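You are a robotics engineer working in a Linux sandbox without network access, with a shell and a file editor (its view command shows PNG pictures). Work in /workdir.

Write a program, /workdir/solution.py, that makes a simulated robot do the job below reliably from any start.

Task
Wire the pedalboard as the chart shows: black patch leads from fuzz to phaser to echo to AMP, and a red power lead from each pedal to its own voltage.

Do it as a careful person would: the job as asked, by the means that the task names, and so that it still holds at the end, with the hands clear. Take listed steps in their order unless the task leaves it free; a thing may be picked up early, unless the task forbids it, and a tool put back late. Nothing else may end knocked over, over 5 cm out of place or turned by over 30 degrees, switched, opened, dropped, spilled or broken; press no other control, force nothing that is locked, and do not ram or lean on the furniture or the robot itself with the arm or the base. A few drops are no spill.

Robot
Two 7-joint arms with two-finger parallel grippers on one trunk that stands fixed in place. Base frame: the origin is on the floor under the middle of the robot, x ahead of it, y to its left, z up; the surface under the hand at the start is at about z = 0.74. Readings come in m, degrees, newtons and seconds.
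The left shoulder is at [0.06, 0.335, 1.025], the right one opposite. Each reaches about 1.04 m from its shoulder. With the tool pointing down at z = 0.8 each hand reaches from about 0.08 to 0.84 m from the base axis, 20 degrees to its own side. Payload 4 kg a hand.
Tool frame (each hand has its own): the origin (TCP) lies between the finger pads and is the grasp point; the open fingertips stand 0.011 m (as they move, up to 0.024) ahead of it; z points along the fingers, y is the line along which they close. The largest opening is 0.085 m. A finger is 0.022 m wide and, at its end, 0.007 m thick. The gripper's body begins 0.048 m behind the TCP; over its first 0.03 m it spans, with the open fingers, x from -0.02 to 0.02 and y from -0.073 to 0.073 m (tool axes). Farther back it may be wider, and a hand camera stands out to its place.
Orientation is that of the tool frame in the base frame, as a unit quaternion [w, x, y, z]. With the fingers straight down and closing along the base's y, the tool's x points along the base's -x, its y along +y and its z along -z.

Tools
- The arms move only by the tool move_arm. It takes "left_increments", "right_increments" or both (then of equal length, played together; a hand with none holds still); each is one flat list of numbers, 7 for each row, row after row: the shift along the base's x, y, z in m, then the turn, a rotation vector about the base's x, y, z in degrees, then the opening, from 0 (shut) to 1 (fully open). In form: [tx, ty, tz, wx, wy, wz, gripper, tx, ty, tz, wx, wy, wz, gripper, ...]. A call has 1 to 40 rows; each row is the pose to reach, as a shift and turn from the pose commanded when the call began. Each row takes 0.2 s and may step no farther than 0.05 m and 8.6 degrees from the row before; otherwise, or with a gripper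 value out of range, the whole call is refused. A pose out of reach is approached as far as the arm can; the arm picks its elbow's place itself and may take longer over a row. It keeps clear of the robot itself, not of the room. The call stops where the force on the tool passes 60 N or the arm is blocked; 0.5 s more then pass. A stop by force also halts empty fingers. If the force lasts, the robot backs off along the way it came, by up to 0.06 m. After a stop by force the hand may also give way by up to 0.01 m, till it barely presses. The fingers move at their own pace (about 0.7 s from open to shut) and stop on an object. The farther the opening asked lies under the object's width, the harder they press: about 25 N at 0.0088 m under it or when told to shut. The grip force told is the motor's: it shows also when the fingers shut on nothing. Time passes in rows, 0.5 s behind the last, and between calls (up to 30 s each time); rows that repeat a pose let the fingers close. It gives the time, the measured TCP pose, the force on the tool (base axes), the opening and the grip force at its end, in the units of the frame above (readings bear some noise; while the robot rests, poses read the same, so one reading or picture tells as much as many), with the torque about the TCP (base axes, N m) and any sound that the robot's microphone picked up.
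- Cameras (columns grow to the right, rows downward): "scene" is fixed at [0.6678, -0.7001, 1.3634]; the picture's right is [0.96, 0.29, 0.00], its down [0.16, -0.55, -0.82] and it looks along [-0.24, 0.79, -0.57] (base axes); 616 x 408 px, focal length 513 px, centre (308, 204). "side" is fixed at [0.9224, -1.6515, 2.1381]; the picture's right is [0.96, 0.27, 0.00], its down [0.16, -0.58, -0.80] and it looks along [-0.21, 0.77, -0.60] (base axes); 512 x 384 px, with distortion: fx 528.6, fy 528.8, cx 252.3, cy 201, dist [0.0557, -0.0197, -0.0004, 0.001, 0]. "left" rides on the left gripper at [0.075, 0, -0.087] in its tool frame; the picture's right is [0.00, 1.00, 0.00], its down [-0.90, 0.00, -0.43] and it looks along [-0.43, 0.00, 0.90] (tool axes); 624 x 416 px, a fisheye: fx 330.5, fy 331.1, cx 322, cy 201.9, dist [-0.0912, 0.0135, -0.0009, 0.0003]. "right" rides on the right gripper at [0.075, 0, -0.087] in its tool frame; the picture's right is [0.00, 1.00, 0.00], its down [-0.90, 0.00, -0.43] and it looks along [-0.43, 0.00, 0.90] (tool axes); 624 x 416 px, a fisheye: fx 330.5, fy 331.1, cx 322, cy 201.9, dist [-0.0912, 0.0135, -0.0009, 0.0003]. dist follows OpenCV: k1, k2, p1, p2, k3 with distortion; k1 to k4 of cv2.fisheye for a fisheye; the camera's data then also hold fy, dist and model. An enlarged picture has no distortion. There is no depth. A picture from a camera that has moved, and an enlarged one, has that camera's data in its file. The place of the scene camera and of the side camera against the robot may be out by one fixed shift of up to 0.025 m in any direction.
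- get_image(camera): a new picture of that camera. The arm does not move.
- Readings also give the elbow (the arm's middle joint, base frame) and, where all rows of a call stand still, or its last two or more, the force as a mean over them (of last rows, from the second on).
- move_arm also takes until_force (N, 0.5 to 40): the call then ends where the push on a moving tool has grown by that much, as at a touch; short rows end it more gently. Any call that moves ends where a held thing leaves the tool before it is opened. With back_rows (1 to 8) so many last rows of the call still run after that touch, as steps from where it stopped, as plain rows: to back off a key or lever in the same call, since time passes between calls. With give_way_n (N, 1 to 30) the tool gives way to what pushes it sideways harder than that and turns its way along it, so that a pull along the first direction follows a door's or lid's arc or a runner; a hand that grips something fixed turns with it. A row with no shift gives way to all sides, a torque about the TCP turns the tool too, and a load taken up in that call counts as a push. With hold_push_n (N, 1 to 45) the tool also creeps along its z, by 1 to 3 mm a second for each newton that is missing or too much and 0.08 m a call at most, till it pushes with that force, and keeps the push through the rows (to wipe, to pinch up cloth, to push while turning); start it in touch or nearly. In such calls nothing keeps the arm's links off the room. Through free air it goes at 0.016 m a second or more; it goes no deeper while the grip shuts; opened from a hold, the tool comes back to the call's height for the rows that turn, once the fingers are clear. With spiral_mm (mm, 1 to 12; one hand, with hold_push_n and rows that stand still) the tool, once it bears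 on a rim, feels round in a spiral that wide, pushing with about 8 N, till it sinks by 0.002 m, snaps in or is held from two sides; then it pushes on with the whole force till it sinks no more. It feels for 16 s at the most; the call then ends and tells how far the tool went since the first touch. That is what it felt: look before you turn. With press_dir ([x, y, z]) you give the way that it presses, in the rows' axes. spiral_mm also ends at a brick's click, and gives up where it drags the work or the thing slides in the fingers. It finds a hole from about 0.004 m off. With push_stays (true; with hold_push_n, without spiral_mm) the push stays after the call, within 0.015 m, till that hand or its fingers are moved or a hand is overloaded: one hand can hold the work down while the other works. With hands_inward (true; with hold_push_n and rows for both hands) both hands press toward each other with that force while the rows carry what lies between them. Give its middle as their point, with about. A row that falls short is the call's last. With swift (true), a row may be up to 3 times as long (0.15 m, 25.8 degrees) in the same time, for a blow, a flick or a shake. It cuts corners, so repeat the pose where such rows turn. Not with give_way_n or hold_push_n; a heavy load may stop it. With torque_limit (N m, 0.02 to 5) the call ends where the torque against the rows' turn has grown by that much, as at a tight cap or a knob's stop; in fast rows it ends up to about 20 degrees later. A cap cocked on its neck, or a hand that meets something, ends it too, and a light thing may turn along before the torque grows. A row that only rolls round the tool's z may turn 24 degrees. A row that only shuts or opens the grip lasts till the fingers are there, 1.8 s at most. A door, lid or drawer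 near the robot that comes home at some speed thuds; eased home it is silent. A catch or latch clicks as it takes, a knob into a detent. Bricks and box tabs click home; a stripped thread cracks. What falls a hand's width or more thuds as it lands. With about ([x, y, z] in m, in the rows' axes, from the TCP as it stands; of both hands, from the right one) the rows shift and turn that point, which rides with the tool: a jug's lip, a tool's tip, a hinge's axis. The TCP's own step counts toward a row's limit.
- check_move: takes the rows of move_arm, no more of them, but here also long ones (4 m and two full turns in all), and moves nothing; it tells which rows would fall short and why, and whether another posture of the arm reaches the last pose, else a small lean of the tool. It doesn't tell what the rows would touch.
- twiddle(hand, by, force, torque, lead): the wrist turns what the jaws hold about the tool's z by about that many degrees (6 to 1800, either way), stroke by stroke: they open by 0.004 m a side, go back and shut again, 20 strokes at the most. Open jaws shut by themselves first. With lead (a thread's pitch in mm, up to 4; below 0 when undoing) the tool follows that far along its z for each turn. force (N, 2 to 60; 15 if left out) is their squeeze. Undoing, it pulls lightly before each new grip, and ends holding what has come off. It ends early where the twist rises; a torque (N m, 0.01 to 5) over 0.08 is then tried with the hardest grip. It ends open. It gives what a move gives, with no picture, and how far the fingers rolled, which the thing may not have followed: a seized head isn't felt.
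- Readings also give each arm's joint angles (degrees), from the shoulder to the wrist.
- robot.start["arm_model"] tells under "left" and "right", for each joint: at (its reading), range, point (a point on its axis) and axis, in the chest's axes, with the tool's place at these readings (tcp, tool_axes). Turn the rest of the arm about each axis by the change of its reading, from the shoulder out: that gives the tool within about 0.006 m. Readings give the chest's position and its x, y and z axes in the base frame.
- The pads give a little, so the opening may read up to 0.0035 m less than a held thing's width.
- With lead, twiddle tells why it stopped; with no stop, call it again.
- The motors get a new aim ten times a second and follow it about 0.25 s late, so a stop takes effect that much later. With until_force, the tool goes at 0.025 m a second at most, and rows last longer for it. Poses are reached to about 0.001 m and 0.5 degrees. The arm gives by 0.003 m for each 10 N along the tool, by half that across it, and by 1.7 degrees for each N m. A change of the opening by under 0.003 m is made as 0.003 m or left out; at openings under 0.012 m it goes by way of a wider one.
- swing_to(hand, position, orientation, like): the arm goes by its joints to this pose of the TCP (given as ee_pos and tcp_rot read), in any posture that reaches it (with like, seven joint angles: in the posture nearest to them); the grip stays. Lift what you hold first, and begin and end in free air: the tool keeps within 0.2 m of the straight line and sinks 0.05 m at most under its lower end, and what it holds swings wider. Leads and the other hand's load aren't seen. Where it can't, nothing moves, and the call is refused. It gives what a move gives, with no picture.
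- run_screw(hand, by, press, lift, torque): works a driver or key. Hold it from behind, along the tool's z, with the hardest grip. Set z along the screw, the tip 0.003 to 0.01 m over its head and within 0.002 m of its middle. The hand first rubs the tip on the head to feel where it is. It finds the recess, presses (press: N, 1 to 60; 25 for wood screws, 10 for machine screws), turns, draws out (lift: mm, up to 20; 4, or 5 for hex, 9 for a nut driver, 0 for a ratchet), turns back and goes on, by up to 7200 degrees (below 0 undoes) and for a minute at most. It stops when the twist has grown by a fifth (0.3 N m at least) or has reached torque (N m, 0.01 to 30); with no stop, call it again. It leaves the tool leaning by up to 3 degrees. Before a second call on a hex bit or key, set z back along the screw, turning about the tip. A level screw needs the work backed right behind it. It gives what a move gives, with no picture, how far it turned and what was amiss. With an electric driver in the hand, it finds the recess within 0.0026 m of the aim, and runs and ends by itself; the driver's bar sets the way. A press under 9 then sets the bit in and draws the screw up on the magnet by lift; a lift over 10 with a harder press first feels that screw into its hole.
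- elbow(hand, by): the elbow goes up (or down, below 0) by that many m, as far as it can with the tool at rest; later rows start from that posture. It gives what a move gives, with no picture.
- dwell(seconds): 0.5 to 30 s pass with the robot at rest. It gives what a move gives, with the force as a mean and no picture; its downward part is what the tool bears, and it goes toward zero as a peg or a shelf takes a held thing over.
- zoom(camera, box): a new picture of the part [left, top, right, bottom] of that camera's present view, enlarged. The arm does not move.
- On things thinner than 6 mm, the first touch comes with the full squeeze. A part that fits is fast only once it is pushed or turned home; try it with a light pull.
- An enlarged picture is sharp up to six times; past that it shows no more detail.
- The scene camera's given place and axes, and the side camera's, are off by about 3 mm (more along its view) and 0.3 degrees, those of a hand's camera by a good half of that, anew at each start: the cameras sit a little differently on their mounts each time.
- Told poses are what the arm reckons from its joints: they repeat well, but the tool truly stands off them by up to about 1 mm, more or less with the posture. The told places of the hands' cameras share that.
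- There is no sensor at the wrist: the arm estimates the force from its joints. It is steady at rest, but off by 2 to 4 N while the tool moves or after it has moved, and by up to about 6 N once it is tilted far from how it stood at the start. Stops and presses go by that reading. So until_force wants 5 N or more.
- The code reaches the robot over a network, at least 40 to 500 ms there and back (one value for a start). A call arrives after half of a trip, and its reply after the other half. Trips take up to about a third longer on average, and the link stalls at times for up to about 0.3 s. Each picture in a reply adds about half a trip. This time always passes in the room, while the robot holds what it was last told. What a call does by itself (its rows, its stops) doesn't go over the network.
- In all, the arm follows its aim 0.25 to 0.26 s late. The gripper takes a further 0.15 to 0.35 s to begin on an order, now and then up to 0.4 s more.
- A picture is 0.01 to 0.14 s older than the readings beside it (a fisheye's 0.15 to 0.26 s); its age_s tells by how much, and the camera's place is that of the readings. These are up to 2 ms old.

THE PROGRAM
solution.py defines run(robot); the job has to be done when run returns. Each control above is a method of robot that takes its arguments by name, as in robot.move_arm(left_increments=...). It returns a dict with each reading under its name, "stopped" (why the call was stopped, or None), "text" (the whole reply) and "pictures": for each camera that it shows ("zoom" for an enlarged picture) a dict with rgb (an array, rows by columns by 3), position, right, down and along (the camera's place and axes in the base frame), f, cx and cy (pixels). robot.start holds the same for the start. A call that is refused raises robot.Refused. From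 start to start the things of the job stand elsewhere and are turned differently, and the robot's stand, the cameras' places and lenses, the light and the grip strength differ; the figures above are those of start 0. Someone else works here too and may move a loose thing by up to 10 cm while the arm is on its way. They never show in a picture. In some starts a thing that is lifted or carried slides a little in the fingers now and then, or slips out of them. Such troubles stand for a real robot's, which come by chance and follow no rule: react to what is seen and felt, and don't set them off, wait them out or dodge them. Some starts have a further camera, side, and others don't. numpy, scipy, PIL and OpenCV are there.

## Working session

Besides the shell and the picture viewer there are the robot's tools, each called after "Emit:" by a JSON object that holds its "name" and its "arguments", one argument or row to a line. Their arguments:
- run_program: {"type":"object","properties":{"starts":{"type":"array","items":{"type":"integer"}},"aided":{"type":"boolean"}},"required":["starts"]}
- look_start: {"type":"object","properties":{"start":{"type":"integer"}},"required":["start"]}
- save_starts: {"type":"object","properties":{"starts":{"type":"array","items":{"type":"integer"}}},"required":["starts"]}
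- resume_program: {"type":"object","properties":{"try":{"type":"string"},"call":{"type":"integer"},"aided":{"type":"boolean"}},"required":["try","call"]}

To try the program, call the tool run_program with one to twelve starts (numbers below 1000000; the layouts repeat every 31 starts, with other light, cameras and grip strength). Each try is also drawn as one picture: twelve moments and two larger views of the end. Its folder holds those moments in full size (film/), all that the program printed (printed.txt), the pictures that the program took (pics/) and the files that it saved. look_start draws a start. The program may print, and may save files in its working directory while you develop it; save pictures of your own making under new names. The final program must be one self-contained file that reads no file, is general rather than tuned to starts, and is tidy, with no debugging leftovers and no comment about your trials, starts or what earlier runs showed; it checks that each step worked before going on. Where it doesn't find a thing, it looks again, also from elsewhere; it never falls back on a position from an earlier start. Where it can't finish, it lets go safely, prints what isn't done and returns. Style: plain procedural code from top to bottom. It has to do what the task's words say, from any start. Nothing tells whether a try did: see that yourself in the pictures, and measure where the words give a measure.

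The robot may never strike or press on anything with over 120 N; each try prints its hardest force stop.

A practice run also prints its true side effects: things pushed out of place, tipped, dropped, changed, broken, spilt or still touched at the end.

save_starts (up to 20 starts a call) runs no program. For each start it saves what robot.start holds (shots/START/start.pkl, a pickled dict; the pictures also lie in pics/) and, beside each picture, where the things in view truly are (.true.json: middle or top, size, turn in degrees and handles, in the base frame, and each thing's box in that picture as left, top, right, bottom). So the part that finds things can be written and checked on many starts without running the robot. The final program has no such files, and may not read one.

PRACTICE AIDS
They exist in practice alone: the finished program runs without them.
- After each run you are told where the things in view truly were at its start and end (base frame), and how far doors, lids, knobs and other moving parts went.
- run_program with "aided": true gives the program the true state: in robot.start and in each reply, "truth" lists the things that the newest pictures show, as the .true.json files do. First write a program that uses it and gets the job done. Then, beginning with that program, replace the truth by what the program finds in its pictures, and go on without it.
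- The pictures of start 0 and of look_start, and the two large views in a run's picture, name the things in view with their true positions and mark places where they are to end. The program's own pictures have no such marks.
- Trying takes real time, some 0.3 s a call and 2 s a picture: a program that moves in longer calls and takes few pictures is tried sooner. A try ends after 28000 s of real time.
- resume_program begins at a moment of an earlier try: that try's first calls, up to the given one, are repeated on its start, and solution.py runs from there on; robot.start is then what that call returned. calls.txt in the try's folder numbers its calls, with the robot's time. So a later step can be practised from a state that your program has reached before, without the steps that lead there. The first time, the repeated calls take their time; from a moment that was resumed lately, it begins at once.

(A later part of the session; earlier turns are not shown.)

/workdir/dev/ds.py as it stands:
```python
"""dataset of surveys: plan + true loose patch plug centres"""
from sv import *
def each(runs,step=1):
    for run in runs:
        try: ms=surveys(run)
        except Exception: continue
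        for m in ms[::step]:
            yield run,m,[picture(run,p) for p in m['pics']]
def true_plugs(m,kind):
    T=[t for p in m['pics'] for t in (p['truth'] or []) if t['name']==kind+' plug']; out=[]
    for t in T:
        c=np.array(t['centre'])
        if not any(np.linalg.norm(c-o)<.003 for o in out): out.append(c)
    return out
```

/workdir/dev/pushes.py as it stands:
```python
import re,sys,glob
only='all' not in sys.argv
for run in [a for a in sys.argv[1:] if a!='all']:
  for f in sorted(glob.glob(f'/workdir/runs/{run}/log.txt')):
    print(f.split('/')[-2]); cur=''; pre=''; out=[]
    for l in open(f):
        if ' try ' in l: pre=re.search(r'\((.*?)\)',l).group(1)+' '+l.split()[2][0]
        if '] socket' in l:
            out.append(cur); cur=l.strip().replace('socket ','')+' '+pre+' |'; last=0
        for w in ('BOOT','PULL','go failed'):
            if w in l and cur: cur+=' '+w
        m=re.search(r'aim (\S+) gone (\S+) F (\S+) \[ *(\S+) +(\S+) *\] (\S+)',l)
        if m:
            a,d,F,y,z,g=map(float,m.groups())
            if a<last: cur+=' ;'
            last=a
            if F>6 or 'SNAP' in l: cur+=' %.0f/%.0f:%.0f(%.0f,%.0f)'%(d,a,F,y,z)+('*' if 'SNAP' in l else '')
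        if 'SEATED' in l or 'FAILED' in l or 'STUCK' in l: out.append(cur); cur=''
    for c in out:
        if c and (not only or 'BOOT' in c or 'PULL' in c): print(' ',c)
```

```bash
cd /workdir/dev; for s in 0 4 14; do python3 pushes.py 019_start$s all | grep -v "V 0" | cut -c1-500; done; python3 pushes.py 024_start5 all | grep -v "V 0" | cut -c1-600; python3 pushes.py 024_start10 all | cut -c1-600
```

```text
019_start0
  [21] FUZZ OUT 0.98 [-0.  -0.4] 15, 0 r | ; 10/16:9(1,-3) 11/18:12(0,-4) 16/20:10(-0,-1) 18/22:11(-0,-2) 21/24:9(2,0)*
  [50] PHASER IN 0.97 [-0.6 -1.5] 15, 0 r | ; 8/12:8(-0,-2) 8/14:12(-1,-4) 11/16:10(0,-4) 11/18:13(0,-5) 14/20:15(-1,-9) 17/22:13(-2,-6) 20/24:10(2,-7) 22/26:9(-0,-7) 22/28:12(1,-8) 25/30:14(-1,-8) 25/32:17(-1,-10) 25/33:20(-0,-11) 25/33:20(0,-9) 25/33:18(-0,-11) 25/34:20(1,-12) BOOT ; 0/4:9(-0,-3) 0/6:13(-0,-4) 3/8:9(-0,1)*
  [109] PHASER OUT 0.97 [ 0.4 -0.4] 15, 0 r | ; 10/14:7(0,-4) 11/16:12(-0,-6) 14/18:7(-0,-1) 15/20:9(-0,-2) 17/22:8(-0,-2) 20/24:7(-0,-2) 21/26:7(-0,-2)*
  [153] ECHO IN 0.97 [ 1. -0.] 15, 0 r | ; 9/12:6(-0,-3) 9/14:10(1,-4) 10/16:12(0,-4) 17/20:8(-2,-5) 19/22:8(-2,-4)*
  [195] AMP 0.98 [0.4 0.8] 15, 0 r | ; 11/14:6(-1,-2) 12/16:9(-0,-3) 12/18:12(1,-3) 15/20:13(-2,-4) 18/22:14(-0,-3) 20/24:11(0,-5) 23/26:13(-2,-6) 24/28:11(-3,-6) 26/30:12(-0,-5) BOOT ; 0/4:9(1,-3) 0/6:12(1,-4) 3/8:10(3,-2)*
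  [253] ECHO OUT 0.97 [-0.2 -0.8] 15, 0 r | ; 9/12:7(1,-3) 9/14:9(3,-3) 10/16:12(3,-4) 16/20:8(3,-4) 17/22:9(3,-4) 19/24:9(2,-4) 22/26:8(2,-2)*
019_start4
  [20] FUZZ OUT 0.97 [ 1.2 -0. ] 15, 0 r | ; 9/14:10(0,-5) 17/20:6(0,-2) 19/22:7(-1,-3)*
  [48] PHASER IN 0.97 [ 1.  -0.4] 15, 0 r | ; 8/12:8(1,-3) 8/14:10(1,-5) 9/16:14(2,-8) 14/18:8(0,-5) 14/20:11(0,-6) 18/22:6(1,-4) 19/24:8(2,-3)*
  [80] PHASER OUT 0.95 [ 1.4 -0.8] 15, 0 r | 14/16:6(1,-2) ; 7/12:8(-1,-4) 8/14:10(-1,-5) 8/16:11(0,-4) 14/20:9(0,-3) 16/22:10(-1,-3) 19/24:9(-2,-2)*
  [133] ECHO IN 0.96 [ 1.  -0.4] 15, 0 r | 8/12:9(1,-4) 8/14:14(2,-7) ; 5/8:7(2,-1) 11/14:7(1,-0) 12/16:9(0,-2) 12/18:10(1,-2) 13/20:13(1,-5) 21/26:8(2,-3) 23/28:9(2,-2)*
  [184] AMP 0.93 [ 1. -2.] 15, 0 r | ; 8/12:8(2,-2) 9/14:10(0,-3) 10/16:9(1,-2) 10/18:13(2,-3) 14/20:11(-0,-4) 17/22:8(1,-2) 18/24:11(1,-3) 21/26:9(-0,-3)*
  [235] ECHO OUT 0.97 [ 0.8 -2.6] 0, 0 r | 5/12:12(0,-5) 13/16:7(-1,-6) ; 0/6:9(1,-3) 1/8:11(2,-3) 8/14:7(3,2) 9/16:12(4,0) 12/18:8(1,3) 12/20:11(1,2) 18/24:10(1,2) 22/26:6(2,5)*
019_start14
  [20] FUZZ OUT 0.98 [ 1.2 -1.1] 15, 0 r | ; 10/14:8(-1,-3) 11/16:10(-0,-3) 15/20:8(-0,-2) 18/22:10(-0,-2) 19/24:9(1,-2) 22/26:11(-0,-2)*
  [51] PHASER IN 0.98 [ 1.4 -1.2] 15, 0 r | ; 1/6:8(0,-2) 2/8:11(1,-3) 6/10:10(0,-7) 26/28:9(-1,-12) 26/30:14(-1,-12) 26/32:16(-1,-13) 26/33:18(-1,-13) 26/34:20(-1,-13) 26/34:20(-1,-13) 26/34:19(-1,-12) 26/34:18(-0,-14) BOOT ; 0/4:7(0,-2) 1/6:12(1,-4) 2/8:11(-1,-1) 3/10:14(-1,-1) 5/12:16(-1,-2) 6/14:18(-1,-3) 8/16:20(-1,-3) 10/18:19(0,-4) 12/20:20(-1,-3) 14/22:17(-1,-3) 17/24:18(-2,-4) 18/26:20(-2,-4) 21/28:18(0,-4) go failed PULL ; 0/4:8(0,0) 1/6:10(0,0) 6/8:6(-0,-0) 8/10:7(1,-0)
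  [105] PHASER IN 0.98 [ 0.2 -3.5] 15, 0 r | ; 18/22:7(-0,-0) 19/24:10(-1,-1) 21/26:10(0,0) 21/28:14(-0,-2) 22/30:15(-1,-2) 24/32:15(-1,-2) 26/34:16(-0,-4) BOOT ; 0/4:7(0,-2) 0/6:9(-0,-3) 1/8:14(-0,-5) 5/10:10(3,-4) 8/12:10(1,-3) 8/14:14(1,-4) 12/16:11(3,-2)*
  [149] PHASER OUT 0.97 [ 0.8 -2. ] 8, 0 r | ; 10/14:10(1,-3) 17/20:8(0,-3) 18/22:9(-0,-2) 20/24:9(-0,-2)*
  [178] ECHO IN 0.96 [ 1.2 -2. ] 15, 0 r | ; 9/12:7(1,-2) 10/14:9(2,-2) 10/16:12(3,-3) 18/22:8(3,-0) 21/24:8(2,-1)*
  [207] AMP 0.98 [ 1.  -1.9] 15, 0 r | ; 9/12:7(0,-1) 10/14:9(2,-1) 10/16:12(2,-2) 18/22:8(1,-2) 20/24:9(1,-2)*
  [254] ECHO OUT 0.95 [ 0.4 -1.9] 22, 0 r | ; 9/12:8(1,-1) 10/14:10(2,-1) 10/16:13(2,-2) 12/18:12(2,-2) 16/20:6(1,-2) 17/22:10(2,-3) 23/28:10(2,-3)*
024_start5
  [139] PHASER IN 0.98 [-2.  -2.3] 8, 0 r | BOOT ; 10/15:10(-1,1) 10/17:13(-1,2) 11/19:14(-1,1) 17/21:9(-2,1) 19/23:8(-1,2) 21/25:8(-2,2)*
  [179] FUZZ OUT 0.98 [-1.2 -3.6] 8, 0 r | BOOT ; 10/12:7(1,-1) 10/14:8(-0,-1) 10/16:11(-0,-1) 11/18:15(-0,0) 11/20:18(-0,1) 12/20:18(0,-1) 16/21:9(0,-1) 19/23:8(0,-1) 20/25:9(1,-0)*
  [240] PHASER OUT 0.98 [-0.2 -3.2] 8, 0 r | 16/18:7(0,2) 22/25:8(-0,1) BOOT ; 8/10:6(0,1) 8/12:8(0,1) 8/14:12(0,2) 9/16:14(0,2) 9/18:18(1,3) 9/18:17(2,1) 10/19:19(1,3) 15/19:10(-1,1) 18/21:9(-0,1) 20/23:11(-1,2)*
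  [283] ECHO IN 0.96 [-0.2 -1.9] 8, 0 r | 17/20:7(3,-0) BOOT ; 5/8:7(-1,-0) 5/10:10(1,1) 5/12:15(2,2) 5/14:18(2,2) 5/14:19(3,2) 5/14:17(2,2) 6/15:20(2,3) BOOT ; 9/14:9(1,1) 9/16:13(2,2) 9/18:15(2,1) 9/20:19(2,3) 10/22:19(3,2) 13/24:19(2,1) 14/26:20(3,1) 23/28:9(-1,-1) 25/30:10(-0,-0)*
  [384] AMP 0.99 [-1.6  3.2] 8, 0 l | BOOT ; 3/10:7(1,-1) 3/12:9(-0,-1) 3/14:11(-0,-1) 3/16:12(-1,-1) 3/16:12(-2,-1) 3/16:12(-1,-1) 3/16:12(-0,-0) BOOT ; 3/10:6(-0,-0) 4/12:8(-0,0) 9/16:7(1,1) 9/18:9(1,1) 9/20:10(1,-0) 10/22:11(0,0) 11/24:13(2,0) 12/26:15(1,0) 12/28:16(1,0) 19/29:11(0,1) 20/31:12(1,2)*
  [447] ECHO OUT 0.96 [-0.2 -1.3] 8, 0 r | 22/26:8(1,3) BOOT ; 1/6:9(1,2) 1/8:10(0,1) 1/10:14(2,2) 1/12:16(2,1) 3/13:17(1,1) 3/14:17(1,1) 5/15:18(1,1) 5/15:18(1,1) 5/16:18(1,0) 5/16:18(1,1) BOOT ; 12/12:6(1,-1) 11/14:10(3,-0) 12/16:13(2,-1) 12/18:17(4,1) 12/20:19(3,1) 12/22:20(3,1) 13/24:23(4,1) 15/25:22(4,1) 21/27:12(2,-1) 23/29:13(2,-1) 25/31:13(2,-1)*
024_start10
  [96] PHASER IN 0.94 [-2.4 -1. ] 8, 0 l | 6/13:7(4,-2) 6/13:7(3,-2) 6/13:8(2,-3) 6/13:9(2,-2) PULL
  [108] PHASER IN 0.86 [-0.2 -1.3] 8, 0 l | 5/11:7(1,-1) 5/12:10(3,-1) 5/12:9(2,-2) 5/12:9(2,-2) 5/12:10(3,-0) PULL
  [120] PHASER IN 0.96 [ 0.2 -2.6] 8, 0 l | 2/8:9(2,1) 2/9:8(2,2) 2/9:8(3,2) 2/9:8(1,0) PULL
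  [149] PHASER IN 0.98 [-2.  -1.3] 0, 0 r | 21/24:7(1,3) 21/26:8(0,2) BOOT ; 10/15:8(-0,2) 10/17:12(-1,4) 10/19:15(-0,2) 10/21:17(-0,3) 10/22:18(1,2) 10/22:19(-0,4) 11/22:19(0,5) 11/22:17(-0,1) BOOT ; 14/19:9(1,4) 14/21:12(1,2) 14/23:14(1,3) 14/25:18(1,4) 14/27:21(-1,5) 23/29:9(1,2)*
  [210] FUZZ OUT 0.98 [-2.2 -1.3] 8, 0 l | 16/20:8(1,2) 17/21:9(0,2) 17/22:9(-0,1) 21/27:8(2,-0) BOOT ; 8/13:8(3,0) 8/15:11(5,-1) 8/17:12(4,-1) 9/19:14(3,-1) BOOT ; 17/21:8(2,2) 17/23:8(1,1) 18/25:11(3,1) 19/27:11(3,0) 22/29:8(0,-0) 25/31:7(-0,-0)*
  [328] PHASER OUT 0.97 [-2.4 -1.3] 8, 0 l | BOOT ; 5/10:8(-1,1) 7/12:9(-1,-1) 7/14:10(-0,-1) 7/16:13(1,1) 8/18:15(0,1) 8/20:16(1,1) 8/20:18(2,2) 8/20:17(2,0) 8/20:17(2,0) BOOT ; 9/16:9(2,0) 9/18:11(2,1) 10/20:13(2,1) 10/22:15(2,2) 10/24:16(2,2) 10/26:19(3,2) 10/27:20(3,1) 10/27:20(3,1) 10/27:20(3,0)
  [513] ECHO IN 0.98 [-2.2 -0.6] 8, 0 r | 8/12:9(-0,4) 8/13:8(-0,1) 8/14:9(0,3) 8/15:11(-0,4) 16/20:8(-0,3) 16/22:9(1,4) 16/22:11(1,3) 16/23:11(-0,2) 16/23:11(0,2) BOOT ; 2/6:7(0,1) 2/8:10(1,1) 3/10:12(-0,0) 3/12:15(-0,1) 3/14:18(-1,1) 3/14:17(-0,1) 3/15:19(0,1) 3/15:20(-0,2) BOOT ; 5/9:7(1,0) 6/11:10(1,-0) 6/13:13(2,1) 6/15:17(1,1) 6/17:18(1,0) 6/19:21(2,1) 8/21:23(1,-0) 9/22:23(2,1) 10/23:24(1,2) 10/23:23(1,1) 11/24:24(2,2) 11/24:25(1,3)
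  [655] ECHO IN 0.98 [-1.6 -0.6] 8, 0 r | 8/12:7(0,3) 8/14:9(-1,2) 8/15:11(-0,2) 8/15:11(-0,2) 8/15:10(-1,2) 8/15:11(-0,2) PULL
  [668] ECHO IN 0.98 [0.2 0.3] 8, 0 r | 15/20:8(-2,2) 16/22:10(-2,3) 16/22:10(-2,2) 16/22:10(-1,2) 16/23:11(-2,1) BOOT ; 0/5:7(-0,-0) 1/7:7(-1,-0) 1/9:10(0,-0) 2/11:14(-0,0) 2/13:16(-0,-0) 2/14:17(-1,-1) 2/14:16(-2,-1) 2/15:17(-2,-0) 2/15:16(-1,-1) BOOT ;
  [802] PHASER OUT 0.97 [-2.4 -2.1] 0, -5 r | 15/18:7(0,2) 16/20:9(0,2) 16/21:9(0,2) 18/22:6(-1,1) 21/26:9(-1,1) 21/27:11(-1,2) 22/27:10(-2,1) BOOT ; 10/14:8(0,3) 10/16:11(1,2) 10/18:15(0,5) 11/20:17(1,3) 12/21:15(-0,2) 12/22:18(2,3) 18/23:9(1,-0) 20/25:9(1,-0) 22/27:8(-0,1)*
  [1251] SUPPLY 9V 0.77 [-2.4 -1.4] 8, 0 r | 9/14:8(1,2) 10/16:10(1,0) 14/18:6(0,-1)*
  [1285] FUZZ 9V 0.78 [-2.2 -1. ] 15, 5 r | 7/11:7(-2,-1) 7/13:10(-2,0) 11/15:6(-2,-2)*
  [1308] SUPPLY 18V 0.8 [-2.4 -0.5] 8, 0 r | 6/9:6(1,1) 7/11:9(-0,2) 7/13:11(0,0) 12/15:7(0,-2)*
  [1356] PHASER 18V 0.78 [-1.  -0.7] 0, 0 r | 7/10:6(0,2) 8/12:7(-1,2) 8/14:11(-1,3) 8/16:13(-0,3) 9/18:15(-1,4) 9/18:15(-1,2) 9/18:15(-0,1) 9/18:15(-0,1) BOOT ; -0/5:9(0,1) 1/7:12(0,3) 5/9:6(0,1)*
  [1415] ECHO 12V 0.84 [-1.4  1.2] 22, 0 r | 7/11:7(1,0) 8/13:9(2,1) 12/15:5(2,-3)*
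```

```bash
cd /workdir/dev; for s in 1 5 7 10 21; do python3 pushes.py 019_start$s all | grep -v "V 0" | cut -c1-420; done
```

```text
019_start1
  [20] FUZZ OUT 0.98 [-1.  -0.4] 15, 0 r | ; 9/12:8(0,-2) 10/14:10(0,-3) 12/16:8(1,-1) 14/18:8(2,-1) 16/20:9(1,-0) 18/22:9(0,0) 20/24:8(0,-1)*
  [50] PHASER IN 0.97 [-1.4 -0.4] 15, 0 r | ; 3/8:10(-0,-2) 3/10:12(-0,-3) 6/12:11(2,-7) BOOT ; PULL
  [177] PHASER OUT 0.98 [-0.6 -1.2] 15, 0 r | ; 9/12:7(-0,-5) 10/14:10(0,-4) 10/16:12(0,-5) 13/18:10(1,-6) 15/20:8(2,-4) 16/22:10(2,-5) 18/24:10(3,-5) 21/26:8(2,-3)*
  [208] ECHO IN 0.97 [-1.  0.] 15, 0 r | ; 10/12:6(2,-1) 11/14:9(3,-2) 11/16:11(3,-2) 14/18:9(2,-2) 16/20:10(1,-2) 18/22:11(1,-3) 22/24:6(1,0)*
  [238] AMP 0.98 [-0.4  0.4] 15, 0 r | ; 9/12:7(1,-2) 9/14:11(2,-3) 11/16:10(2,-2) 14/18:9(1,-1) 14/20:13(2,-2) 18/22:9(2,-2) 19/24:12(3,-3) 22/26:8(2,-1)*
  [269] ECHO OUT 0.97 [-1.   1.1] 15, 0 r | ; 9/12:6(2,1) 10/14:8(3,1) 11/16:9(4,0) 12/18:12(4,-1) 20/24:8(3,2) 22/26:9(3,1)*
  [474] PHASER IN 0.97 [ 0.6 -1.5] 15, 0 r | 13/16:7(2,-3) 13/18:10(2,-3) 13/19:13(1,-4) 13/19:12(2,-2) ; 1/6:10(0,-2) 16/20:8(2,-2) 17/22:10(2,-3) 20/24:7(1,-3) 20/26:12(1,-5) 22/28:11(3,-2) 25/30:8(-0,-1) 26/32:12(-0,-2) 28/34:10(1,-1) BOOT ; 1/8:14(0,-4) 4/10:11(-0,-3)*
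019_start5
  [20] FUZZ OUT 0.97 [-0.6 -3.1] 15, 0 r | ; 9/14:9(1,-3) 10/16:11(1,-4) 17/20:7(-0,-0) 18/22:6(0,-0)*
  [49] PHASER IN 0.97 [-1.4 -3.5] 15, 0 r | ; 8/12:7(-1,-3) 9/14:10(-1,-3) 10/16:13(-1,-4) 16/20:8(0,-4) 18/22:8(-0,-2) 20/24:9(-0,-2)*
  [79] PHASER OUT 0.98 [-1.4 -3.2] 15, 0 r | ; 8/12:8(1,-2) 9/14:11(1,-4) 10/16:12(2,-6) 13/18:11(1,-4) 16/20:10(3,-4) 17/22:12(4,-4) 20/24:9(2,-4)*
  [140] ECHO IN 0.96 [ 0.  -1.1] 15, 0 r | ; 1/4:6(1,-3) 1/6:8(2,-3) 2/8:11(2,-4) 6/10:7(2,-6) 7/12:10(3,-6) 7/14:14(4,-7) 10/16:16(2,-10) 12/18:14(4,-10) 14/20:13(4,-11) 22/22:7(3,-15) 23/24:9(3,-17) 25/26:9(3,-17) 25/28:12(4,-18) 25/30:16(3,-18) 25/31:20(5,-20) 25/31:20(6,-19) BOOT ; 0/6:10(2,-4) 2/8:12(3,-3) 6/10:7(3,-4) 6/12:10(3,-4) 8/14:11(3,-4) 12/16:10(3,1) 13/18:8(1,2) 13/20:13(3,2) 19/24:8(4,-0) 20/26:7(4,-
  [231] AMP 0.98 [-1.6 -2.7] 15, 0 r | ; 8/12:8(0,-3) 8/14:11(1,-4) 16/20:7(1,-4) 17/22:6(1,-3)*
  [299] ECHO OUT 0.96 [-0.2 -2.3] 15, 0 r | ; 9/12:8(2,-1) 10/14:10(2,-2) 20/24:6(2,0)*
019_start7
  [20] FUZZ OUT 0.97 [-2.2  0.7] 15, 0 r | ; 13/16:8(-3,-2) 14/18:11(-4,-3) 16/20:8(-2,-1) 16/22:11(-2,-2) 21/24:7(-0,-1) 22/26:8(-0,-2) 24/28:8(-1,-1)*
  [51] PHASER IN 0.98 [-1.6  1.1] 15, 0 r | ; 11/14:7(-0,-4) 11/16:10(-0,-4) 12/18:14(-1,-6) 15/20:13(-1,-6) 16/22:14(-0,-8) 20/24:14(-1,-9) 22/26:12(-1,-11) 26/28:11(-1,-17) BOOT go failed ; 0/4:7(-1,-2) 1/6:11(-1,-4) 4/8:9(-0,-2) 5/10:12(-1,-3) 7/12:12(1,-2) 10/14:9(-0,-1) 12/16:11(0,-1) 14/18:8(1,-0) 16/20:10(-0,-0) 18/22:10(0,-1)*
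  [97] PHASER OUT 0.97 [-2.6  2.3] 15, 0 r | ; 14/18:9(-0,-3) 14/20:12(-0,-4) 16/22:11(-1,-3) 20/24:9(-1,-3) 21/26:9(-0,-3) 24/28:10(0,-4) 26/30:10(1,-2)*
  [147] ECHO IN 0.96 [-2.   2.2] 15, 0 r | 10/16:12(1,-4) 11/16:8(2,-3) 11/18:10(3,-3) 11/19:12(4,-3) ; 0/4:9(1,-2) 1/6:13(2,-4) 2/8:12(3,-2) 4/10:11(2,-0) 6/12:13(1,-4) 17/20:8(1,-2) BOOT ; go failed PULL ;
  [286] AMP 0.95 [-1.9  3. ] 15, 0 r | ; 14/18:10(0,-2) 15/20:12(1,-3) 22/26:9(2,-1) 22/28:10(1,-2) 24/30:15(2,-2) 24/32:16(2,-1) 26/34:15(4,-3) BOOT ; 5/10:10(2,-1) 8/12:10(0,0)*
  [338] ECHO OUT 0.96 [-1.6  1.9] 22, 0 r | ; 10/12:7(2,-2) 17/22:12(2,-2) 21/24:7(1,0) 23/26:9(1,0) 24/28:9(1,-0) 26/30:10(1,-0) 28/32:10(2,-2)*
019_start10
  [20] FUZZ OUT 0.96 [-1.8 -0.4] 15, 0 r | ; 1/4:6(0,-2) 6/10:6(1,-2) 7/12:9(1,-3) 8/14:12(1,-4) 9/16:13(2,-8) 12/18:12(-1,-7) 14/20:10(-0,-6) 14/22:14(-1,-8) 19/24:10(1,-5)*
  [52] PHASER IN 0.98 [-2.8 -0.8] 15, 0 r | ; 8/12:8(0,-2) 8/14:11(1,-3) 16/20:7(1,1) 18/22:7(0,1)*
  [84] PHASER OUT 0.98 [-3.6 -1.9] 15, 0 l | ; 3/8:6(1,0) 4/10:7(1,-1) 11/20:9(4,-3) 13/22:11(6,-4) 16/24:8(4,-2) 19/26:8(3,-4) 20/28:9(2,-4) 23/30:9(5,-4)*
  [139] ECHO IN 0.98 [-1.8  0. ] 8, 0 r | ; 8/12:8(2,-3) 9/14:9(2,-3) 9/16:13(2,-3) 16/22:9(1,-3) 18/24:10(1,-3) 20/26:11(1,-1)*
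  [170] ECHO OUT 0.97 [-1.8  0. ] 15, 5 r | ; 9/14:8(1,-0) 9/16:12(-0,-2) 13/18:7(1,1) 15/20:9(2,0) 17/22:9(1,0) 18/24:10(2,-1) 21/26:8(2,1)*
019_start21
  [20] PHASER IN 0.98 [ 0.2 -3.6] 8, 0 r | ; 8/12:8(0,-5) 9/14:10(-1,-6) 19/22:5(-2,-4)*
  [48] FUZZ OUT 0.97 [-0.  -4.3] 15, 0 r | ; 9/12:6(0,0) 9/14:9(0,-0) 11/16:12(-1,-1) 18/22:8(-1,-1) 20/24:7(-0,0)*
  [77] PHASER OUT 0.97 [-0.2 -2.7] 15, 0 r | ; 11/16:11(-1,-3) 16/20:7(-1,-2) 18/22:8(-0,-3) 20/24:8(-1,-3)*
  [106] ECHO IN 0.97 [ 0.4 -2.7] 15, 0 r | ; 9/12:6(1,-2) 10/14:10(2,-4) 12/16:10(3,-4) 15/18:7(2,-1) 15/20:12(3,-4) 22/26:11(2,-3)*
  [136] AMP 0.98 [-0.2 -2.3] 15, 0 r | ; 9/12:10(0,-4) 15/18:6(1,0) 17/20:7(0,-2) 19/22:7(-0,-1)*
  [179] ECHO OUT 0.97 [ 1.4 -2.9] 22, 0 r | ; 9/12:7(1,-3) 9/14:12(2,-4) 11/16:11(2,-3) 13/18:10(2,-4) 16/20:10(2,-4) 17/22:11(3,-4) 20/24:6(2,-3) 22/26:10(3,-4)*
```

```bash
cd /workdir; awk -F'[][]' '$2>=368 && $2<=408' runs/024_start21/log.txt | cut -c1-160; awk -F'[][]' '$2>=25 && $2<=84' runs/024_start1/log.txt | cut -c1-200
```

```text
[368] socket ECHO OUT 0.96 [ 0.4 -2.9]
[370]    push aim 3.0 gone 3.0 F 0.2 [0.2 0.6] 0.0127 [0. 0. 0.] 
[371]    push aim 6.0 gone 6.3 F 0.8 [-0.8 -0.8] 0.0127 [0. 0. 0.] 
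[372]    push aim 9.0 gone 9.3 F 1.4 [ 1.1 -0.8] 0.0127 [0. 0. 0.] 
[373]    push aim 12.0 gone 11.5 F 0.8 [ 2.8 -0.6] 0.0127 [0. 0. 0.] 
[374]    push aim 15.0 gone 14.5 F 0.5 [ 3.6 -0.8] 0.0127 [-0.1  0.1 -0. ] 
[375]    push aim 18.0 gone 16.2 F 3.9 [3.3 1.7] 0.0127 [-0.4  0.4 -0.1] 
[376]    push aim 21.0 gone 18.9 F 2.5 [ 1.3 -1. ] 0.0127 [-0.7  0.7  0.1] 
[377]    push aim 24.0 gone 22.1 F 3.5 [ 1.2 -0.7] 0.0127 [-0.7  0.7  0.1] 
[378] BOOT 0.0171
[382]    push aim 3.0 gone 3.0 F -0.2 [-0.4  0.3] 0.0068 [0. 0. 0.] 
[383]    push aim 6.0 gone 5.4 F 2.7 [ 0.4 -1. ] 0.0076 [0. 0. 0.] 
[384]    ! ['stopped in row 2 (right hand): the held thing left the tool; the commanded pose is now the measured one']
[384]    push aim 9.0 gone 8.3 F 1.1 [ 0.1 -1.6] 0.008 [0. 0. 0.] 
[384] BOOT 0.0131
[388]    push aim 3.0 gone 2.2 F 1.8 [ 0.3 -0.4] 0.0055 [0. 0. 0.] 
[389]    push aim 6.0 gone 5.4 F 3.3 [ 0.6 -1. ] 0.0061 [0. 0. 0.] 
[390]    push aim 9.0 gone 7.1 F 5.0 [-0.3  0.1] 0.0065 [0. 0. 0.] 
[391]    push aim 11.0 gone 8.8 F 5.7 [ 0.1 -1.6] 0.0072 [0. 0. 0.] 
[392]    push aim 13.0 gone 9.9 F 6.8 [ 0.  -1.1] 0.0072 [0. 0. 0.] 
[393]    push aim 15.0 gone 12.0 F 8.1 [ 0.7 -1.5] 0.008 [0. 0. 0.] 
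[394]    push aim 17.0 gone 14.8 F 4.7 [ 0.9 -0.4] 0.0127 [0. 0. 0.] 
[395]    push aim 19.0 gone 15.1 F 9.9 [2.4 1.4] 0.0127 [0. 0. 0.] 
[396]    push aim 21.0 gone 15.1 F 14.1 [2.3 1.2] 0.0127 [-0.1  0.1  0.1] 
[397]    push aim 23.0 gone 15.8 F 16.7 [3.  1.5] 0.0127 [-0.2  0.2  0.1] 
[398]    push aim 25.0 gone 17.5 F 13.8 [2.1 0.6] 0.0127 [-0.3  0.3  0.3] 
[399]    push aim 27.0 gone 18.7 F 16.8 [2.4 0.8] 0.0127 [-0.4  0.4  0.3] 
[400]    push aim 29.0 gone 21.0 F 17.9 [1.8 0.8] 0.0127 [-0.4  0.4  0.3] 
[401]    push aim 31.0 gone 26.0 F 11.8 [ 2.6 -2. ] 0.0127 [-0.4  0.4  0.3] 
[402]    push aim 33.0 gone 27.6 F 12.9 [2.8 0.8] 0.0127 [-0.6  0.6  0.1] 
[403]    push aim 35.0 gone 28.4 F 14.1 [1.4 0.5] 0.0127 [-0.7  0.7  0.2] 
[404]    push aim 37.0 gone 31.6 F 11.0 [ 0.2 -0.1] 0.0123 [-0.7  0.7  0.2] SNAP
[408] SEATED ECHO OUT 796.5
[25] survey [ 0.4107  0.1992 49.9696] 0.44 79.4
[25] leads [(-0.2, [(104, 220, -104, 0.98), (112, 185, -101, 0.99)]), (3.2, [(155, 108, -93, 0.77), (155, 143, -94, 0.66)]), (17.8, [(245, 110, -93, 0.72), (235, 85, -53, 0.69)])] 50.0
[25] try right FUZZ OUT [245 110] (29, 0) 0 gap 0.024 retreat 0.0 3.0
[28] close look [-2.2  0.1  0. ] 4.8 0.46 0.72
[30] down [ 0.1 -0.5 -0.2] [1.8, 0.5, 0.8] None
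[31] gap 0.0127 31.9 [1.7, 0.5, 0.8]
[33] carried True 0.0127 [0.4, 2.0, 2.4] [32.9, 41.9, -25.6, 112.6, -84.6, -16.1, -89.3]
[34] socket FUZZ OUT 0.96 [-0.8  0.6]
[36]    push aim 3.0 gone 2.7 F -0.7 [-0.3 -0.6] 0.0127 [0. 0. 0.] 
[37]    push aim 6.0 gone 5.5 F 0.0 [-0.4 -1.9] 0.0127 [0. 0. 0.] 
[38]    push aim 9.0 gone 8.9 F -0.2 [-0.6 -2.3] 0.0127 [0. 0. 0.] 
[39]    push aim 12.0 gone 10.7 F 1.1 [-0.1 -1.6] 0.0127 [ 0.  -0.  -0.1] 
[40]    push aim 15.0 gone 10.9 F 8.1 [-0.6  1.5] 0.0127 [ 0.  -0.  -0.1] 
[41]    push aim 16.3 gone 15.6 F -0.6 [ 0.1 -2.9] 0.0127 [ 0.  -0.  -0.1] 
[42]    push aim 19.3 gone 18.4 F 1.5 [0.2 0.4] 0.0127 [ 0.  -0.  -0.2] 
[43]    push aim 22.3 gone 19.4 F 6.6 [0.2 0.6] 0.0127 [ 0.  -0.  -0.2] 
[44]    push aim 24.3 gone 20.2 F 6.7 [ 0.2 -0.8] 0.0127 [ 0.  -0.  -0.2] 
[45]    push aim 26.3 gone 21.8 F 7.8 [ 0.5 -2.2] 0.0127 [ 0.  -0.  -0.2] 
[46] BOOT 0.0168
[50]    push aim 3.0 gone 2.5 F 0.0 [-0.4  0.4] 0.0053 [0. 0. 0.] 
[51]    push aim 6.0 gone 5.6 F 0.7 [ 0.1 -0.2] 0.0053 [0. 0. 0.] 
[52]    push aim 9.0 gone 8.7 F 0.6 [-0.  -0.4] 0.0053 [0. 0. 0.] 
[53]    push aim 12.0 gone 11.4 F 0.2 [-0.7 -1. ] 0.0053 [0. 0. 0.] 
[54]    push aim 15.0 gone 14.7 F 0.7 [-0.7 -1.2] 0.0053 [0. 0. 0.] 
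[55]    push aim 18.0 gone 17.8 F 1.5 [ 0.2 -1.8] 0.0053 [0. 0. 0.] 
[56]    push aim 21.0 gone 20.3 F 1.5 [ 0.3 -0.8] 0.0053 [0. 0. 0.] 
[57]    push aim 24.0 gone 23.5 F 0.7 [0.7 0.2] 0.0053 [0. 0. 0.] 
[58]    push aim 27.0 gone 27.0 F -0.3 [ 0.4 -0. ] 0.0053 [0. 0. 0.] 
[59]    push aim 30.0 gone 29.5 F -1.4 [ 0.4 -0.4] 0.0053 [0. 0. 0.] 
[59] BOOT 0.0128
[63]    push aim 3.0 gone 2.6 F -0.8 [ 1.1 -0.8] 0.0065 [0. 0. 0.] 
[64]    push aim 6.0 gone 5.8 F 0.2 [ 0.9 -0.4] 0.0065 [0. 0. 0.] 
[65]    push aim 9.0 gone 8.8 F 0.8 [0.9 0.1] 0.0065 [0. 0. 0.] 
[66]    push aim 12.0 gone 11.7 F 1.5 [1.3 0.4] 0.0065 [0. 0. 0.] 
[67]    push aim 15.0 gone 13.9 F 1.0 [ 1.1 -0.1] 0.0065 [0. 0. 0.] 
[68]    push aim 18.0 gone 17.8 F 0.6 [ 0.5 -0.4] 0.0065 [0. 0. 0.] 
[69]    push aim 21.0 gone 20.3 F -0.2 [ 1.2 -0. ] 0.0065 [0. 0. 0.] 
[70]    push aim 24.0 gone 23.7 F 0.4 [0.6 0.5] 0.0065 [0. 0. 0.] 
[71]    push aim 27.0 gone 26.5 F 1.0 [ 0.6 -0. ] 0.0065 [0. 0. 0.] 
[72]    push aim 30.0 gone 29.5 F 1.0 [0.6 0.3] 0.0065 [0. 0. 0.] 
[73]    push aim 33.0 gone 32.3 F -0.2 [1.3 0.9] 0.0065 [0. 0. 0.] 
[74]    push aim 36.0 gone 34.8 F 1.1 [ 1.2 -0.1] 0.0065 [0. 0. 0.] 
[77] STUCK FUZZ OUT 161.7
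[80] survey [ 0.4099  0.1958 50.3717] 0.74 164.1
[80] SUSPECT ['FUZZ OUT']
[83] survey [ 0.4102  0.2005 49.9624] 0.4 166.1
[83] SUSPECT ['FUZZ OUT']
[83] leads [(0.5, [(104, 228, -109, 0.94), (111, 186, -104, 0.87)]), (0.7, [(155, 107, -91, 0.86), (155, 144, -95, 0.84)]), (11.6, [(214, 100, -52, 0.79), (74, 49, 4, 0.79)])] 50.0
[83] try right FUZZ OUT [74 49] (8, 0) 0 gap 0.024 retreat 0.019 0.9
```

```bash
cd /workdir/dev; cat sv.py; cat dry.py; cat debug.py; cat lg.py; ls ../runs/024_start10/pics | head -30
```

```text
"""sv.py run call [call...] : draw surveys with the current finder"""
from ld import *
import pickle,time
def marks(run): return pickle.load(open(f'/workdir/runs/{run}/marks.pkl','rb'))
def picture(run,meta):
    fs=sorted(glob.glob(f'/workdir/runs/{run}/pics/*zoom.png'))
    K=marks(run)['kept']; i=[k['call'] for k in K].index(meta['call'])
    return dict(meta,rgb=np.array(Image.open(fs[i]).convert('RGB')))
def surveys(run): return [m for m in marks(run)['marks'] if m['tag']=='survey']
def desc(S,b,leads): return [(round(float(l['cost']),1), [e and (e.get('socket') or (*np.int32(np.array(S.on_board(b, e['centre'])) * 1000).tolist(), int(S.wrap(e['yaw'] - b[2])), round(float(e['score']), 2))) for e in l['ends']]) for l in leads]
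if __name__=='__main__':
    S=lib(); ims=[];lab=[]; raw='raw' in sys.argv
    for a in sys.argv[1:]:
        if a=='raw': continue
        if 'start' in a: run=a; continue
        m=min(surveys(run),key=lambda m:abs(m['call']-int(a))); P=[picture(run,p) for p in m['pics']]; b=m['board']
        plan=S.make_plan(P,b,(-0.1,0.64),(-0.03,0.34)); tab=m['table'] or S.table_outline(plan); L=[]; S.map_hidden(plan,[s for k in S.PLUGS for l in m['seated'][k] for s in l])
        if not raw:
          for k in S.PLUGS:
            l,mg=S.find_leads(plan,tab,k,S.find_plugs(plan,tab,k),m['seated'][k],m['earlier'][k]); L+=l; print(run,m['call'],k,desc(S,b,l),round(mg,1))
        ims.append(draw(S,P,plan,L,tab)); lab.append(f'{run} {m["call"]}')
    mont(ims,2,labels=lab)
"""dry run of next_step on stored surveys: dry.py RUN call [RUN call ...]; draws the chosen action"""
from ds import *
S=lib(); ims=[]; lab=[]
np.set_printoptions(suppress=True, precision=3, legacy='1.25')
act={}
S.take_turn=lambda *a:None; S.can_follow=lambda *a:True
S.connect=lambda r,j,g:(act.update(g=g),'home')[1]
S.take=lambda r,g:act.update(g=g)
S.now['clock']=0
S.log=lambda *a:print('  ',*a) if a[0] not in ('leads','SEATED') or 'leads' in sys.argv else None
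for a in sys.argv[1:]:
    if 'start' in a: run=a; continue
    if a=='leads': continue
    a,_,att=a.partition(':')
    m=min(surveys(run),key=lambda m:abs(m['call']-int(a))); P=[picture(run,p) for p in m['pics']]; b=m['board']
    plan=S.make_plan(P,b,(-0.1,0.64),(-0.03,0.34)); job=dict(board=b,table=m['table'],failed=[],seated=m['seated'],earlier=m['earlier'],stuck=set())
    k,i=[(k,i) for k in S.WIRING for i in range(3) if len(m['seated'][k][i])<2][0]
    print(run,m['call'],k,i); t=time.time(); act.clear(); S.next_step(None,job,plan,k,i,int(att or 0)); print('   %.1f s'%(time.time()-t))
    im=draw(S,P,plan); g=act.get('g'); px=lambda X:tuple(int(x) for x in S.plan_pixels(plan,np.array([X]))[::-1,0])
    if g:
        cv2.circle(im,px(g['point'] if 'bed' in g else g['plug']['centre']),7,(255,0,255),2)
        if 'bed' in g: cv2.line(im,px(g['bed']-0.015*S.heading(g['bed_yaw'])),px(g['bed']+0.015*S.heading(g['bed_yaw'])),(0,120,255),9); cv2.line(im,px(g['bed']),px(g['bed']+0.028*S.heading(g['bed_yaw'])),(0,120,255),3)
    ims.append(im[:330,40:680]); lab.append(f'{run} {m["call"]}')
mont(ims,3,labels=lab,scale=0.8)

import pickle, copy, traceback, time
_marks = []; _n = [0]; _kept = []
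np.set_printoptions(suppress=True, precision=4, linewidth=200, legacy='1.25')
def log(*a):
    with open('log.txt', 'a') as f: print('[%d]' % _n[0], *a, file=f)
def brief(r):
    return [l[:300] for l in r['text'].split('\n') if l and not any(l.startswith(k) for k in ('left_', 'right_', 'chest', 'clock', 'left j', 'right j'))]
def keep(p, hand):
    _kept.append(dict({k: v for k, v in p.items() if k != 'rgb'}, call=_n[0], hand=hand, tool=tool_pose(hand), gap=now[hand + '_finger_gap'], truth=now.get('truth'))); return p
def mark(tag, **k):
    _marks.append(dict(copy.deepcopy(k), tag=tag, call=_n[0], pics=_kept[-2:] if tag == 'survey' else _kept[-1:]))
    pickle.dump(dict(marks=_marks, kept=_kept, fix={h: lenses[h]['fix'] for h in lenses}), open('marks.pkl', 'wb'))
class _Count:
    def __init__(s, r): s.r = r; s.start = r.start; s.Refused = r.Refused
    def __getattr__(s, name):
        def f(**k):
            _n[0] += 1
            r = getattr(s.r, name)(**k)
            extra = [l for l in brief(r) if 'snap' not in l] if name in ('move_arm', 'swing_to') else None
            if extra: log('   !', extra)
            return r
        return f
_run = run
def run(robot):
    log('begin')
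    try: _run(_Count(robot))
    except Exception:
        log(traceback.format_exc()); print(traceback.format_exc()[-600:])
    t = open('log.txt').read(); print({k: t.count(k) for k in ('SEATED', 'FAILED', 'SHIFT', 'BOOT', 'PULL', 'STUCK', 'SUSPECT', 'UNSURE', 'NOTHING') if k in t}, 'cpu', int(time.process_time()))
"""compact story of a run"""
import re,sys,glob
for run in sys.argv[1:]:
  for f in sorted(glob.glob(f'/workdir/runs/{run}/log.txt')):
    out=['']; way=boot=None
    for l in open(f):
        m=re.match(r'\[(\d+)\] (.*)',l)
        if not m: out.append('??'+l[:80].strip()); continue
        n,t=m.groups()
        if t.startswith('survey'): sv=n
        elif t.startswith('try'):
            k=re.match(r'try (\w)\w+ (.*?) \[ *(\S+) +(\S+) *\] \((.*?)\) (\S+) gap (\S+) retreat (\S+)',t).groups()
            out.append(f'{sv}:{"L " if k[0]=="l" else ""}{k[1].replace(" ","")}@{k[2]},{k[3]}'+(f' r{float(k[7])*1000:.0f}' if float(k[7]) else ''))
        elif t.startswith('SHIFT'):
            k=re.match(r'SHIFT (\w)\w+ \[ *(\S+) +(\S+) *\] \[.*?\] (\S+) to \[ *(\S+) +(\S+) *\] \S+ (\S+)',t).groups(); out.append(f'{sv}:{"L " if k[0]=="l" else ""}{"way" if way==sv else "shift"}@{k[1]},{k[2]}/{float(k[3])*1000:.0f}>{k[4]},{k[5]}'+(f'(c{float(k[6]):.0f})' if float(k[6])>10 else ''))
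        elif t.startswith('WAY'): way=sv
        elif t.startswith('down') and float(t.split('[')[1].split(']')[0].split()[2])>1.8: out[-1]+=' high'
        elif t.startswith('BOOT'):
            if boot==sv: out[-1]+=' BOOT2['+n+']'
            boot=sv
        elif t.startswith('NOTHING'):
            if not out[-1].endswith('N'): out.append(sv+':N')
            else: out[-1]+='N'
        elif t.startswith(('FAILED','STUCK','BOOT','PULL','UNSURE','SUSPECT','search')): out[-1]+=' '+t.split()[0]+'['+n+']'
        elif t.startswith('go failed'): out[-1]+=' go!'+n
        elif t.startswith('check_move'): out[-1]+=' chk!'
        elif 'thud' in t: out[-1]+=' THUD'+n
        elif t.startswith('gap') and float(t.split()[1])<0.0009: out[-1]+=' empty'
    print(f.split('/')[-2],' | '.join(out),'\n')
000_left.json
000_left.png
000_right.json
000_right.png
000_scene.json
000_scene.png
000_side.json
000_side.png
004_zoom.json
004_zoom.png
010_zoom.json
010_zoom.png
013_zoom.json
013_zoom.png
014_zoom.json
014_zoom.png
022_zoom.json
022_zoom.png
039_zoom.json
039_zoom.png
040_zoom.json
040_zoom.png
056_zoom.json
056_zoom.png
057_zoom.json
057_zoom.png
072_zoom.json
072_zoom.png
073_zoom.json
073_zoom.png
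```

```bash
cd /workdir; awk -F'[][]' '$2>=84 && $2<=141' runs/024_start10/log.txt | cut -c1-200;  awk -F'[][]' '$2>=519 && $2<=556' runs/024_start21/log.txt | grep -v push | cut -c1-260
```

```text
[84] survey [ 0.4332 -0.0516  0.4932] 0.42 229.8
[84] leads [(14.6, [(43, 139, -51, 0.73), (86, 187, -57, 0.64)]), (18.6, [(261, 97, -42, 0.45), (254, 148, -2, 0.6)]), (12.4, [(179, 244, -130, 0.62), (195, 180, -95, 0.77)])] 50.0
[87] try left PHASER IN [254 148] (8, 0) 0 gap 0.024 retreat 0.0 4.6
[90] close look [-3.5  3.1  0. ] 0.6 0.91 0.6
[92] down [-0.6  0.3  0.2] [-1.5, 0.7, 0.3] None
[93] gap 0.0128 38.9 [-1.6, 0.6, 0.3]
[95] carried True 0.0128 [1.1, -1.5, 1.1] [40.0, 57.6, -45.2, 77.2, -128.4, -63.0, -96.2]
[96] socket PHASER IN 0.94 [-2.4 -1. ]
[98]    push aim 3.0 gone 3.1 F -1.8 [ 0.1 -1.6] 0.0128 [0. 0. 0.] 
[99]    push aim 6.0 gone 5.6 F -1.8 [ 1.4 -1.8] 0.0128 [0. 0. 0.] 
[100]    push aim 9.0 gone 5.8 F 1.8 [ 1.6 -1.7] 0.0128 [-0.  0. -0.] 
[101]    push aim 12.0 gone 5.9 F 5.8 [ 3.1 -0.6] 0.0128 [-0.   0.1 -0.1] 
[102]    push aim 13.2 gone 6.0 F 7.2 [ 3.8 -1.5] 0.0128 [-0.   0.3 -0.1] 
[103]    push aim 13.3 gone 5.9 F 7.2 [ 2.9 -2.1] 0.0128 [-0.   0.8 -0.3] 
[104]    push aim 13.3 gone 5.6 F 7.8 [ 2.4 -3.1] 0.0128 [-0.   1.1 -0.5] 
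[105]    push aim 13.3 gone 5.7 F 8.8 [ 1.6 -2.1] 0.0128 [-0.   1.4 -0.9] 
[106] PULL 0.0007
[108] socket PHASER IN 0.86 [-0.2 -1.3]
[110]    push aim 3.0 gone 2.4 F -0.3 [1.3 0.2] 0.0128 [0. 0. 0.] 
[111]    push aim 6.0 gone 4.9 F 0.6 [-0.2 -0.2] 0.0128 [0. 0. 0.] 
[112]    push aim 9.0 gone 5.1 F 5.0 [1.9 0.7] 0.0128 [0. 0. 0.] 
[113]    push aim 11.0 gone 5.2 F 7.1 [ 1.3 -0.8] 0.0128 [-0.  0.  0.] 
[114]    push aim 12.5 gone 5.2 F 10.0 [ 2.6 -0.7] 0.0128 [-0.  0.  0.] 
[115]    push aim 12.5 gone 5.1 F 9.3 [ 2.2 -2.1] 0.0128 [-0.   0.1 -0. ] 
[116]    push aim 12.5 gone 5.2 F 9.3 [ 2.2 -2.3] 0.0128 [-0.   0.3 -0.2] 
[117]    push aim 12.5 gone 5.1 F 9.7 [ 3.  -0.5] 0.0128 [-0.   0.4 -0.4] 
[118] PULL 0.0001
[120] socket PHASER IN 0.96 [ 0.2 -2.6]
[122]    push aim 3.0 gone 1.6 F 2.3 [0.1 0.1] 0.0128 [0. 0. 0.] 
[123]    push aim 6.0 gone 1.6 F 5.9 [0.9 0.9] 0.0128 [0. 0. 0.] 
[124]    push aim 8.0 gone 1.7 F 9.0 [2.4 1.4] 0.0128 [0. 0. 0.] 
[125]    push aim 8.9 gone 1.6 F 8.3 [2.5 1.8] 0.0128 [-0.   0.1  0.1] 
[126]    push aim 8.9 gone 1.6 F 8.5 [2.6 1.5] 0.0128 [-0.   0.3  0.2] 
[127]    push aim 8.9 gone 1.6 F 8.5 [1.1 0.2] 0.0128 [-0.   0.5  0.3] 
[128] PULL -0.0034
[134] FAILED PHASER IN 319.8
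[140] survey [ 0.434  -0.0508  0.298 ] 0.42 331.0
[140] leads [(2.3, [(197, 181, -95, 0.94), (181, 242, -105, 0.8)]), (5.7, [(44, 139, -51, 0.9), (86, 186, -57, 0.77)]), (9.9, [(212, 109, -24, 0.83), (255, 146, -15, 0.83)])] 50.0
[140] try right PHASER IN [212 109] (0, 0) 0 gap 0.024 retreat 0.0 1.5
[519] survey [ 0.4685  0.2982 44.0002] 0.77 1057.4
[519] leads [(9.6, ['SUPPLY 9V', 'FUZZ 9V']), (-0.1, [(327, 233, 89, 1.0), (325, 268, 88, 1.0)]), (3.9, [(257, 154, 115, 0.98), (237, 126, 125, 0.86)])] 50.0
[519] try right PHASER 18V [257 154] (8, 0) 0 gap 0.022 retreat 0.0 1.7
[522] close look [-1.6 -1.7  0. ] -1.0 1.0 0.98
[524] down [-0.7 -0.8 -0.3] [0.4, -2.0, 0.2] None
[525] gap 0.0108 40.2 [0.5, -2.0, 0.3]
[528] carried True 0.0108 [0.1, -0.2, 0.5] [30.5, 64.2, -39.9, 55.6, -139.4, -63.7, -21.7]
[529] socket PHASER 18V 0.58 [-0.2 -3.9]
[541] SEATED PHASER 18V 1105.0
[544] survey [ 0.4688  0.2983 44.0077] 0.77 1107.6
[544] leads [(8.8, ['SUPPLY 9V', 'FUZZ 9V']), (18.1, ['PHASER 18V', None]), (-0.2, [(327, 233, 89, 1.0), (325, 268, 89, 0.99)])] 22.0
[544] UNSURE
[547] survey [ 0.4687  0.3003 43.8884] 0.38 1116.1
[547] leads [(8.5, ['SUPPLY 9V', 'FUZZ 9V']), (17.0, ['PHASER 18V', None]), (1.4, [(327, 268, 89, 0.98), (329, 234, 89, 0.97)])] 25.2
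[547] NOTHING TO DO
[550] survey [ 0.4688  0.299  43.8999] 0.68 1125.5
[550] leads [(12.2, ['SUPPLY 9V', 'FUZZ 9V']), (21.0, ['PHASER 18V', None]), (-0.2, [(327, 233, 87, 0.98), (325, 268, 88, 0.98)])] 23.2
[550] NOTHING TO DO
[553] survey [ 0.4691  0.2994 43.8077] 0.77 1134.5
[553] leads [(9.2, ['SUPPLY 9V', 'FUZZ 9V']), (18.3, ['PHASER 18V', None]), (0.1, [(328, 233, 88, 0.99), (326, 268, 88, 0.99)])] 21.7
[553] NOTHING TO DO
[556] survey [ 0.4688  0.2998 43.848 ] 0.38 1142.9
[556] leads [(8.1, ['SUPPLY 9V', 'FUZZ 9V']), (17.6, ['PHASER 18V', None]), (1.9, [(328, 268, 87, 0.98), (329, 233, 87, 0.97)])] 24.3
[556] NOTHING TO DO
```

```bash
cd /workdir/dev; python3 sv.py 024_start21 436 493 519 544 553 640
```

```text
024_start21 436 patch [(11.4, ['PHASER IN', 'FUZZ OUT']), (12.6, ['PHASER OUT', 'ECHO IN']), (10.1, ['AMP', 'ECHO OUT'])] 50.0
024_start21 436 power [(14.2, ['SUPPLY 9V', (384, 78, 85, 0.46)]), (0.2, [(320, 240, 86, 0.99), (317, 275, 87, 0.99)]), (8.2, [(293, 107, 67, 0.78), (362, 197, 117, 0.98)])] 14.1
024_start21 493 patch [(10.3, ['PHASER IN', 'FUZZ OUT']), (11.4, ['PHASER OUT', 'ECHO IN']), (6.7, ['AMP', 'ECHO OUT'])] 50.0
024_start21 493 power [(13.5, ['SUPPLY 9V', (170, 191, -108, 0.96)]), (-0.0, [(326, 233, 87, 0.98), (325, 268, 86, 0.99)]), (7.0, [(237, 126, 125, 0.82), (257, 155, 114, 0.97)])] 18.7
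024_start21 519 patch [(12.6, ['PHASER IN', 'FUZZ OUT']), (11.2, ['PHASER OUT', 'ECHO IN']), (6.9, ['AMP', 'ECHO OUT'])] 50.0
024_start21 519 power [(9.6, ['SUPPLY 9V', 'FUZZ 9V']), (-0.1, [(327, 233, 89, 1.0), (325, 268, 88, 1.0)]), (3.9, [(257, 154, 115, 0.98), (237, 126, 125, 0.86)])] 50.0
024_start21 544 patch [(11.1, ['PHASER IN', 'FUZZ OUT']), (10.0, ['PHASER OUT', 'ECHO IN']), (6.5, ['AMP', 'ECHO OUT'])] 50.0
024_start21 544 power [(8.8, ['SUPPLY 9V', 'FUZZ 9V']), (18.1, ['PHASER 18V', None]), (-0.2, [(327, 233, 89, 1.0), (325, 268, 89, 0.99)])] 22.0
024_start21 553 patch [(12.0, ['PHASER IN', 'FUZZ OUT']), (10.8, ['PHASER OUT', 'ECHO IN']), (6.9, ['AMP', 'ECHO OUT'])] 50.0
024_start21 553 power [(9.2, ['SUPPLY 9V', 'FUZZ 9V']), (18.3, ['PHASER 18V', None]), (0.1, [(328, 233, 88, 0.99), (326, 268, 88, 0.99)])] 21.7
024_start21 640 patch [(11.7, ['PHASER IN', 'FUZZ OUT']), (11.7, ['PHASER OUT', 'ECHO IN']), (12.0, ['AMP', 'ECHO OUT'])] 50.0
024_start21 640 power [(11.5, ['SUPPLY 9V', 'FUZZ 9V']), (22.7, ['PHASER 18V', None]), (11.3, ['SUPPLY 12V', 'ECHO 12V'])] 21.6
```

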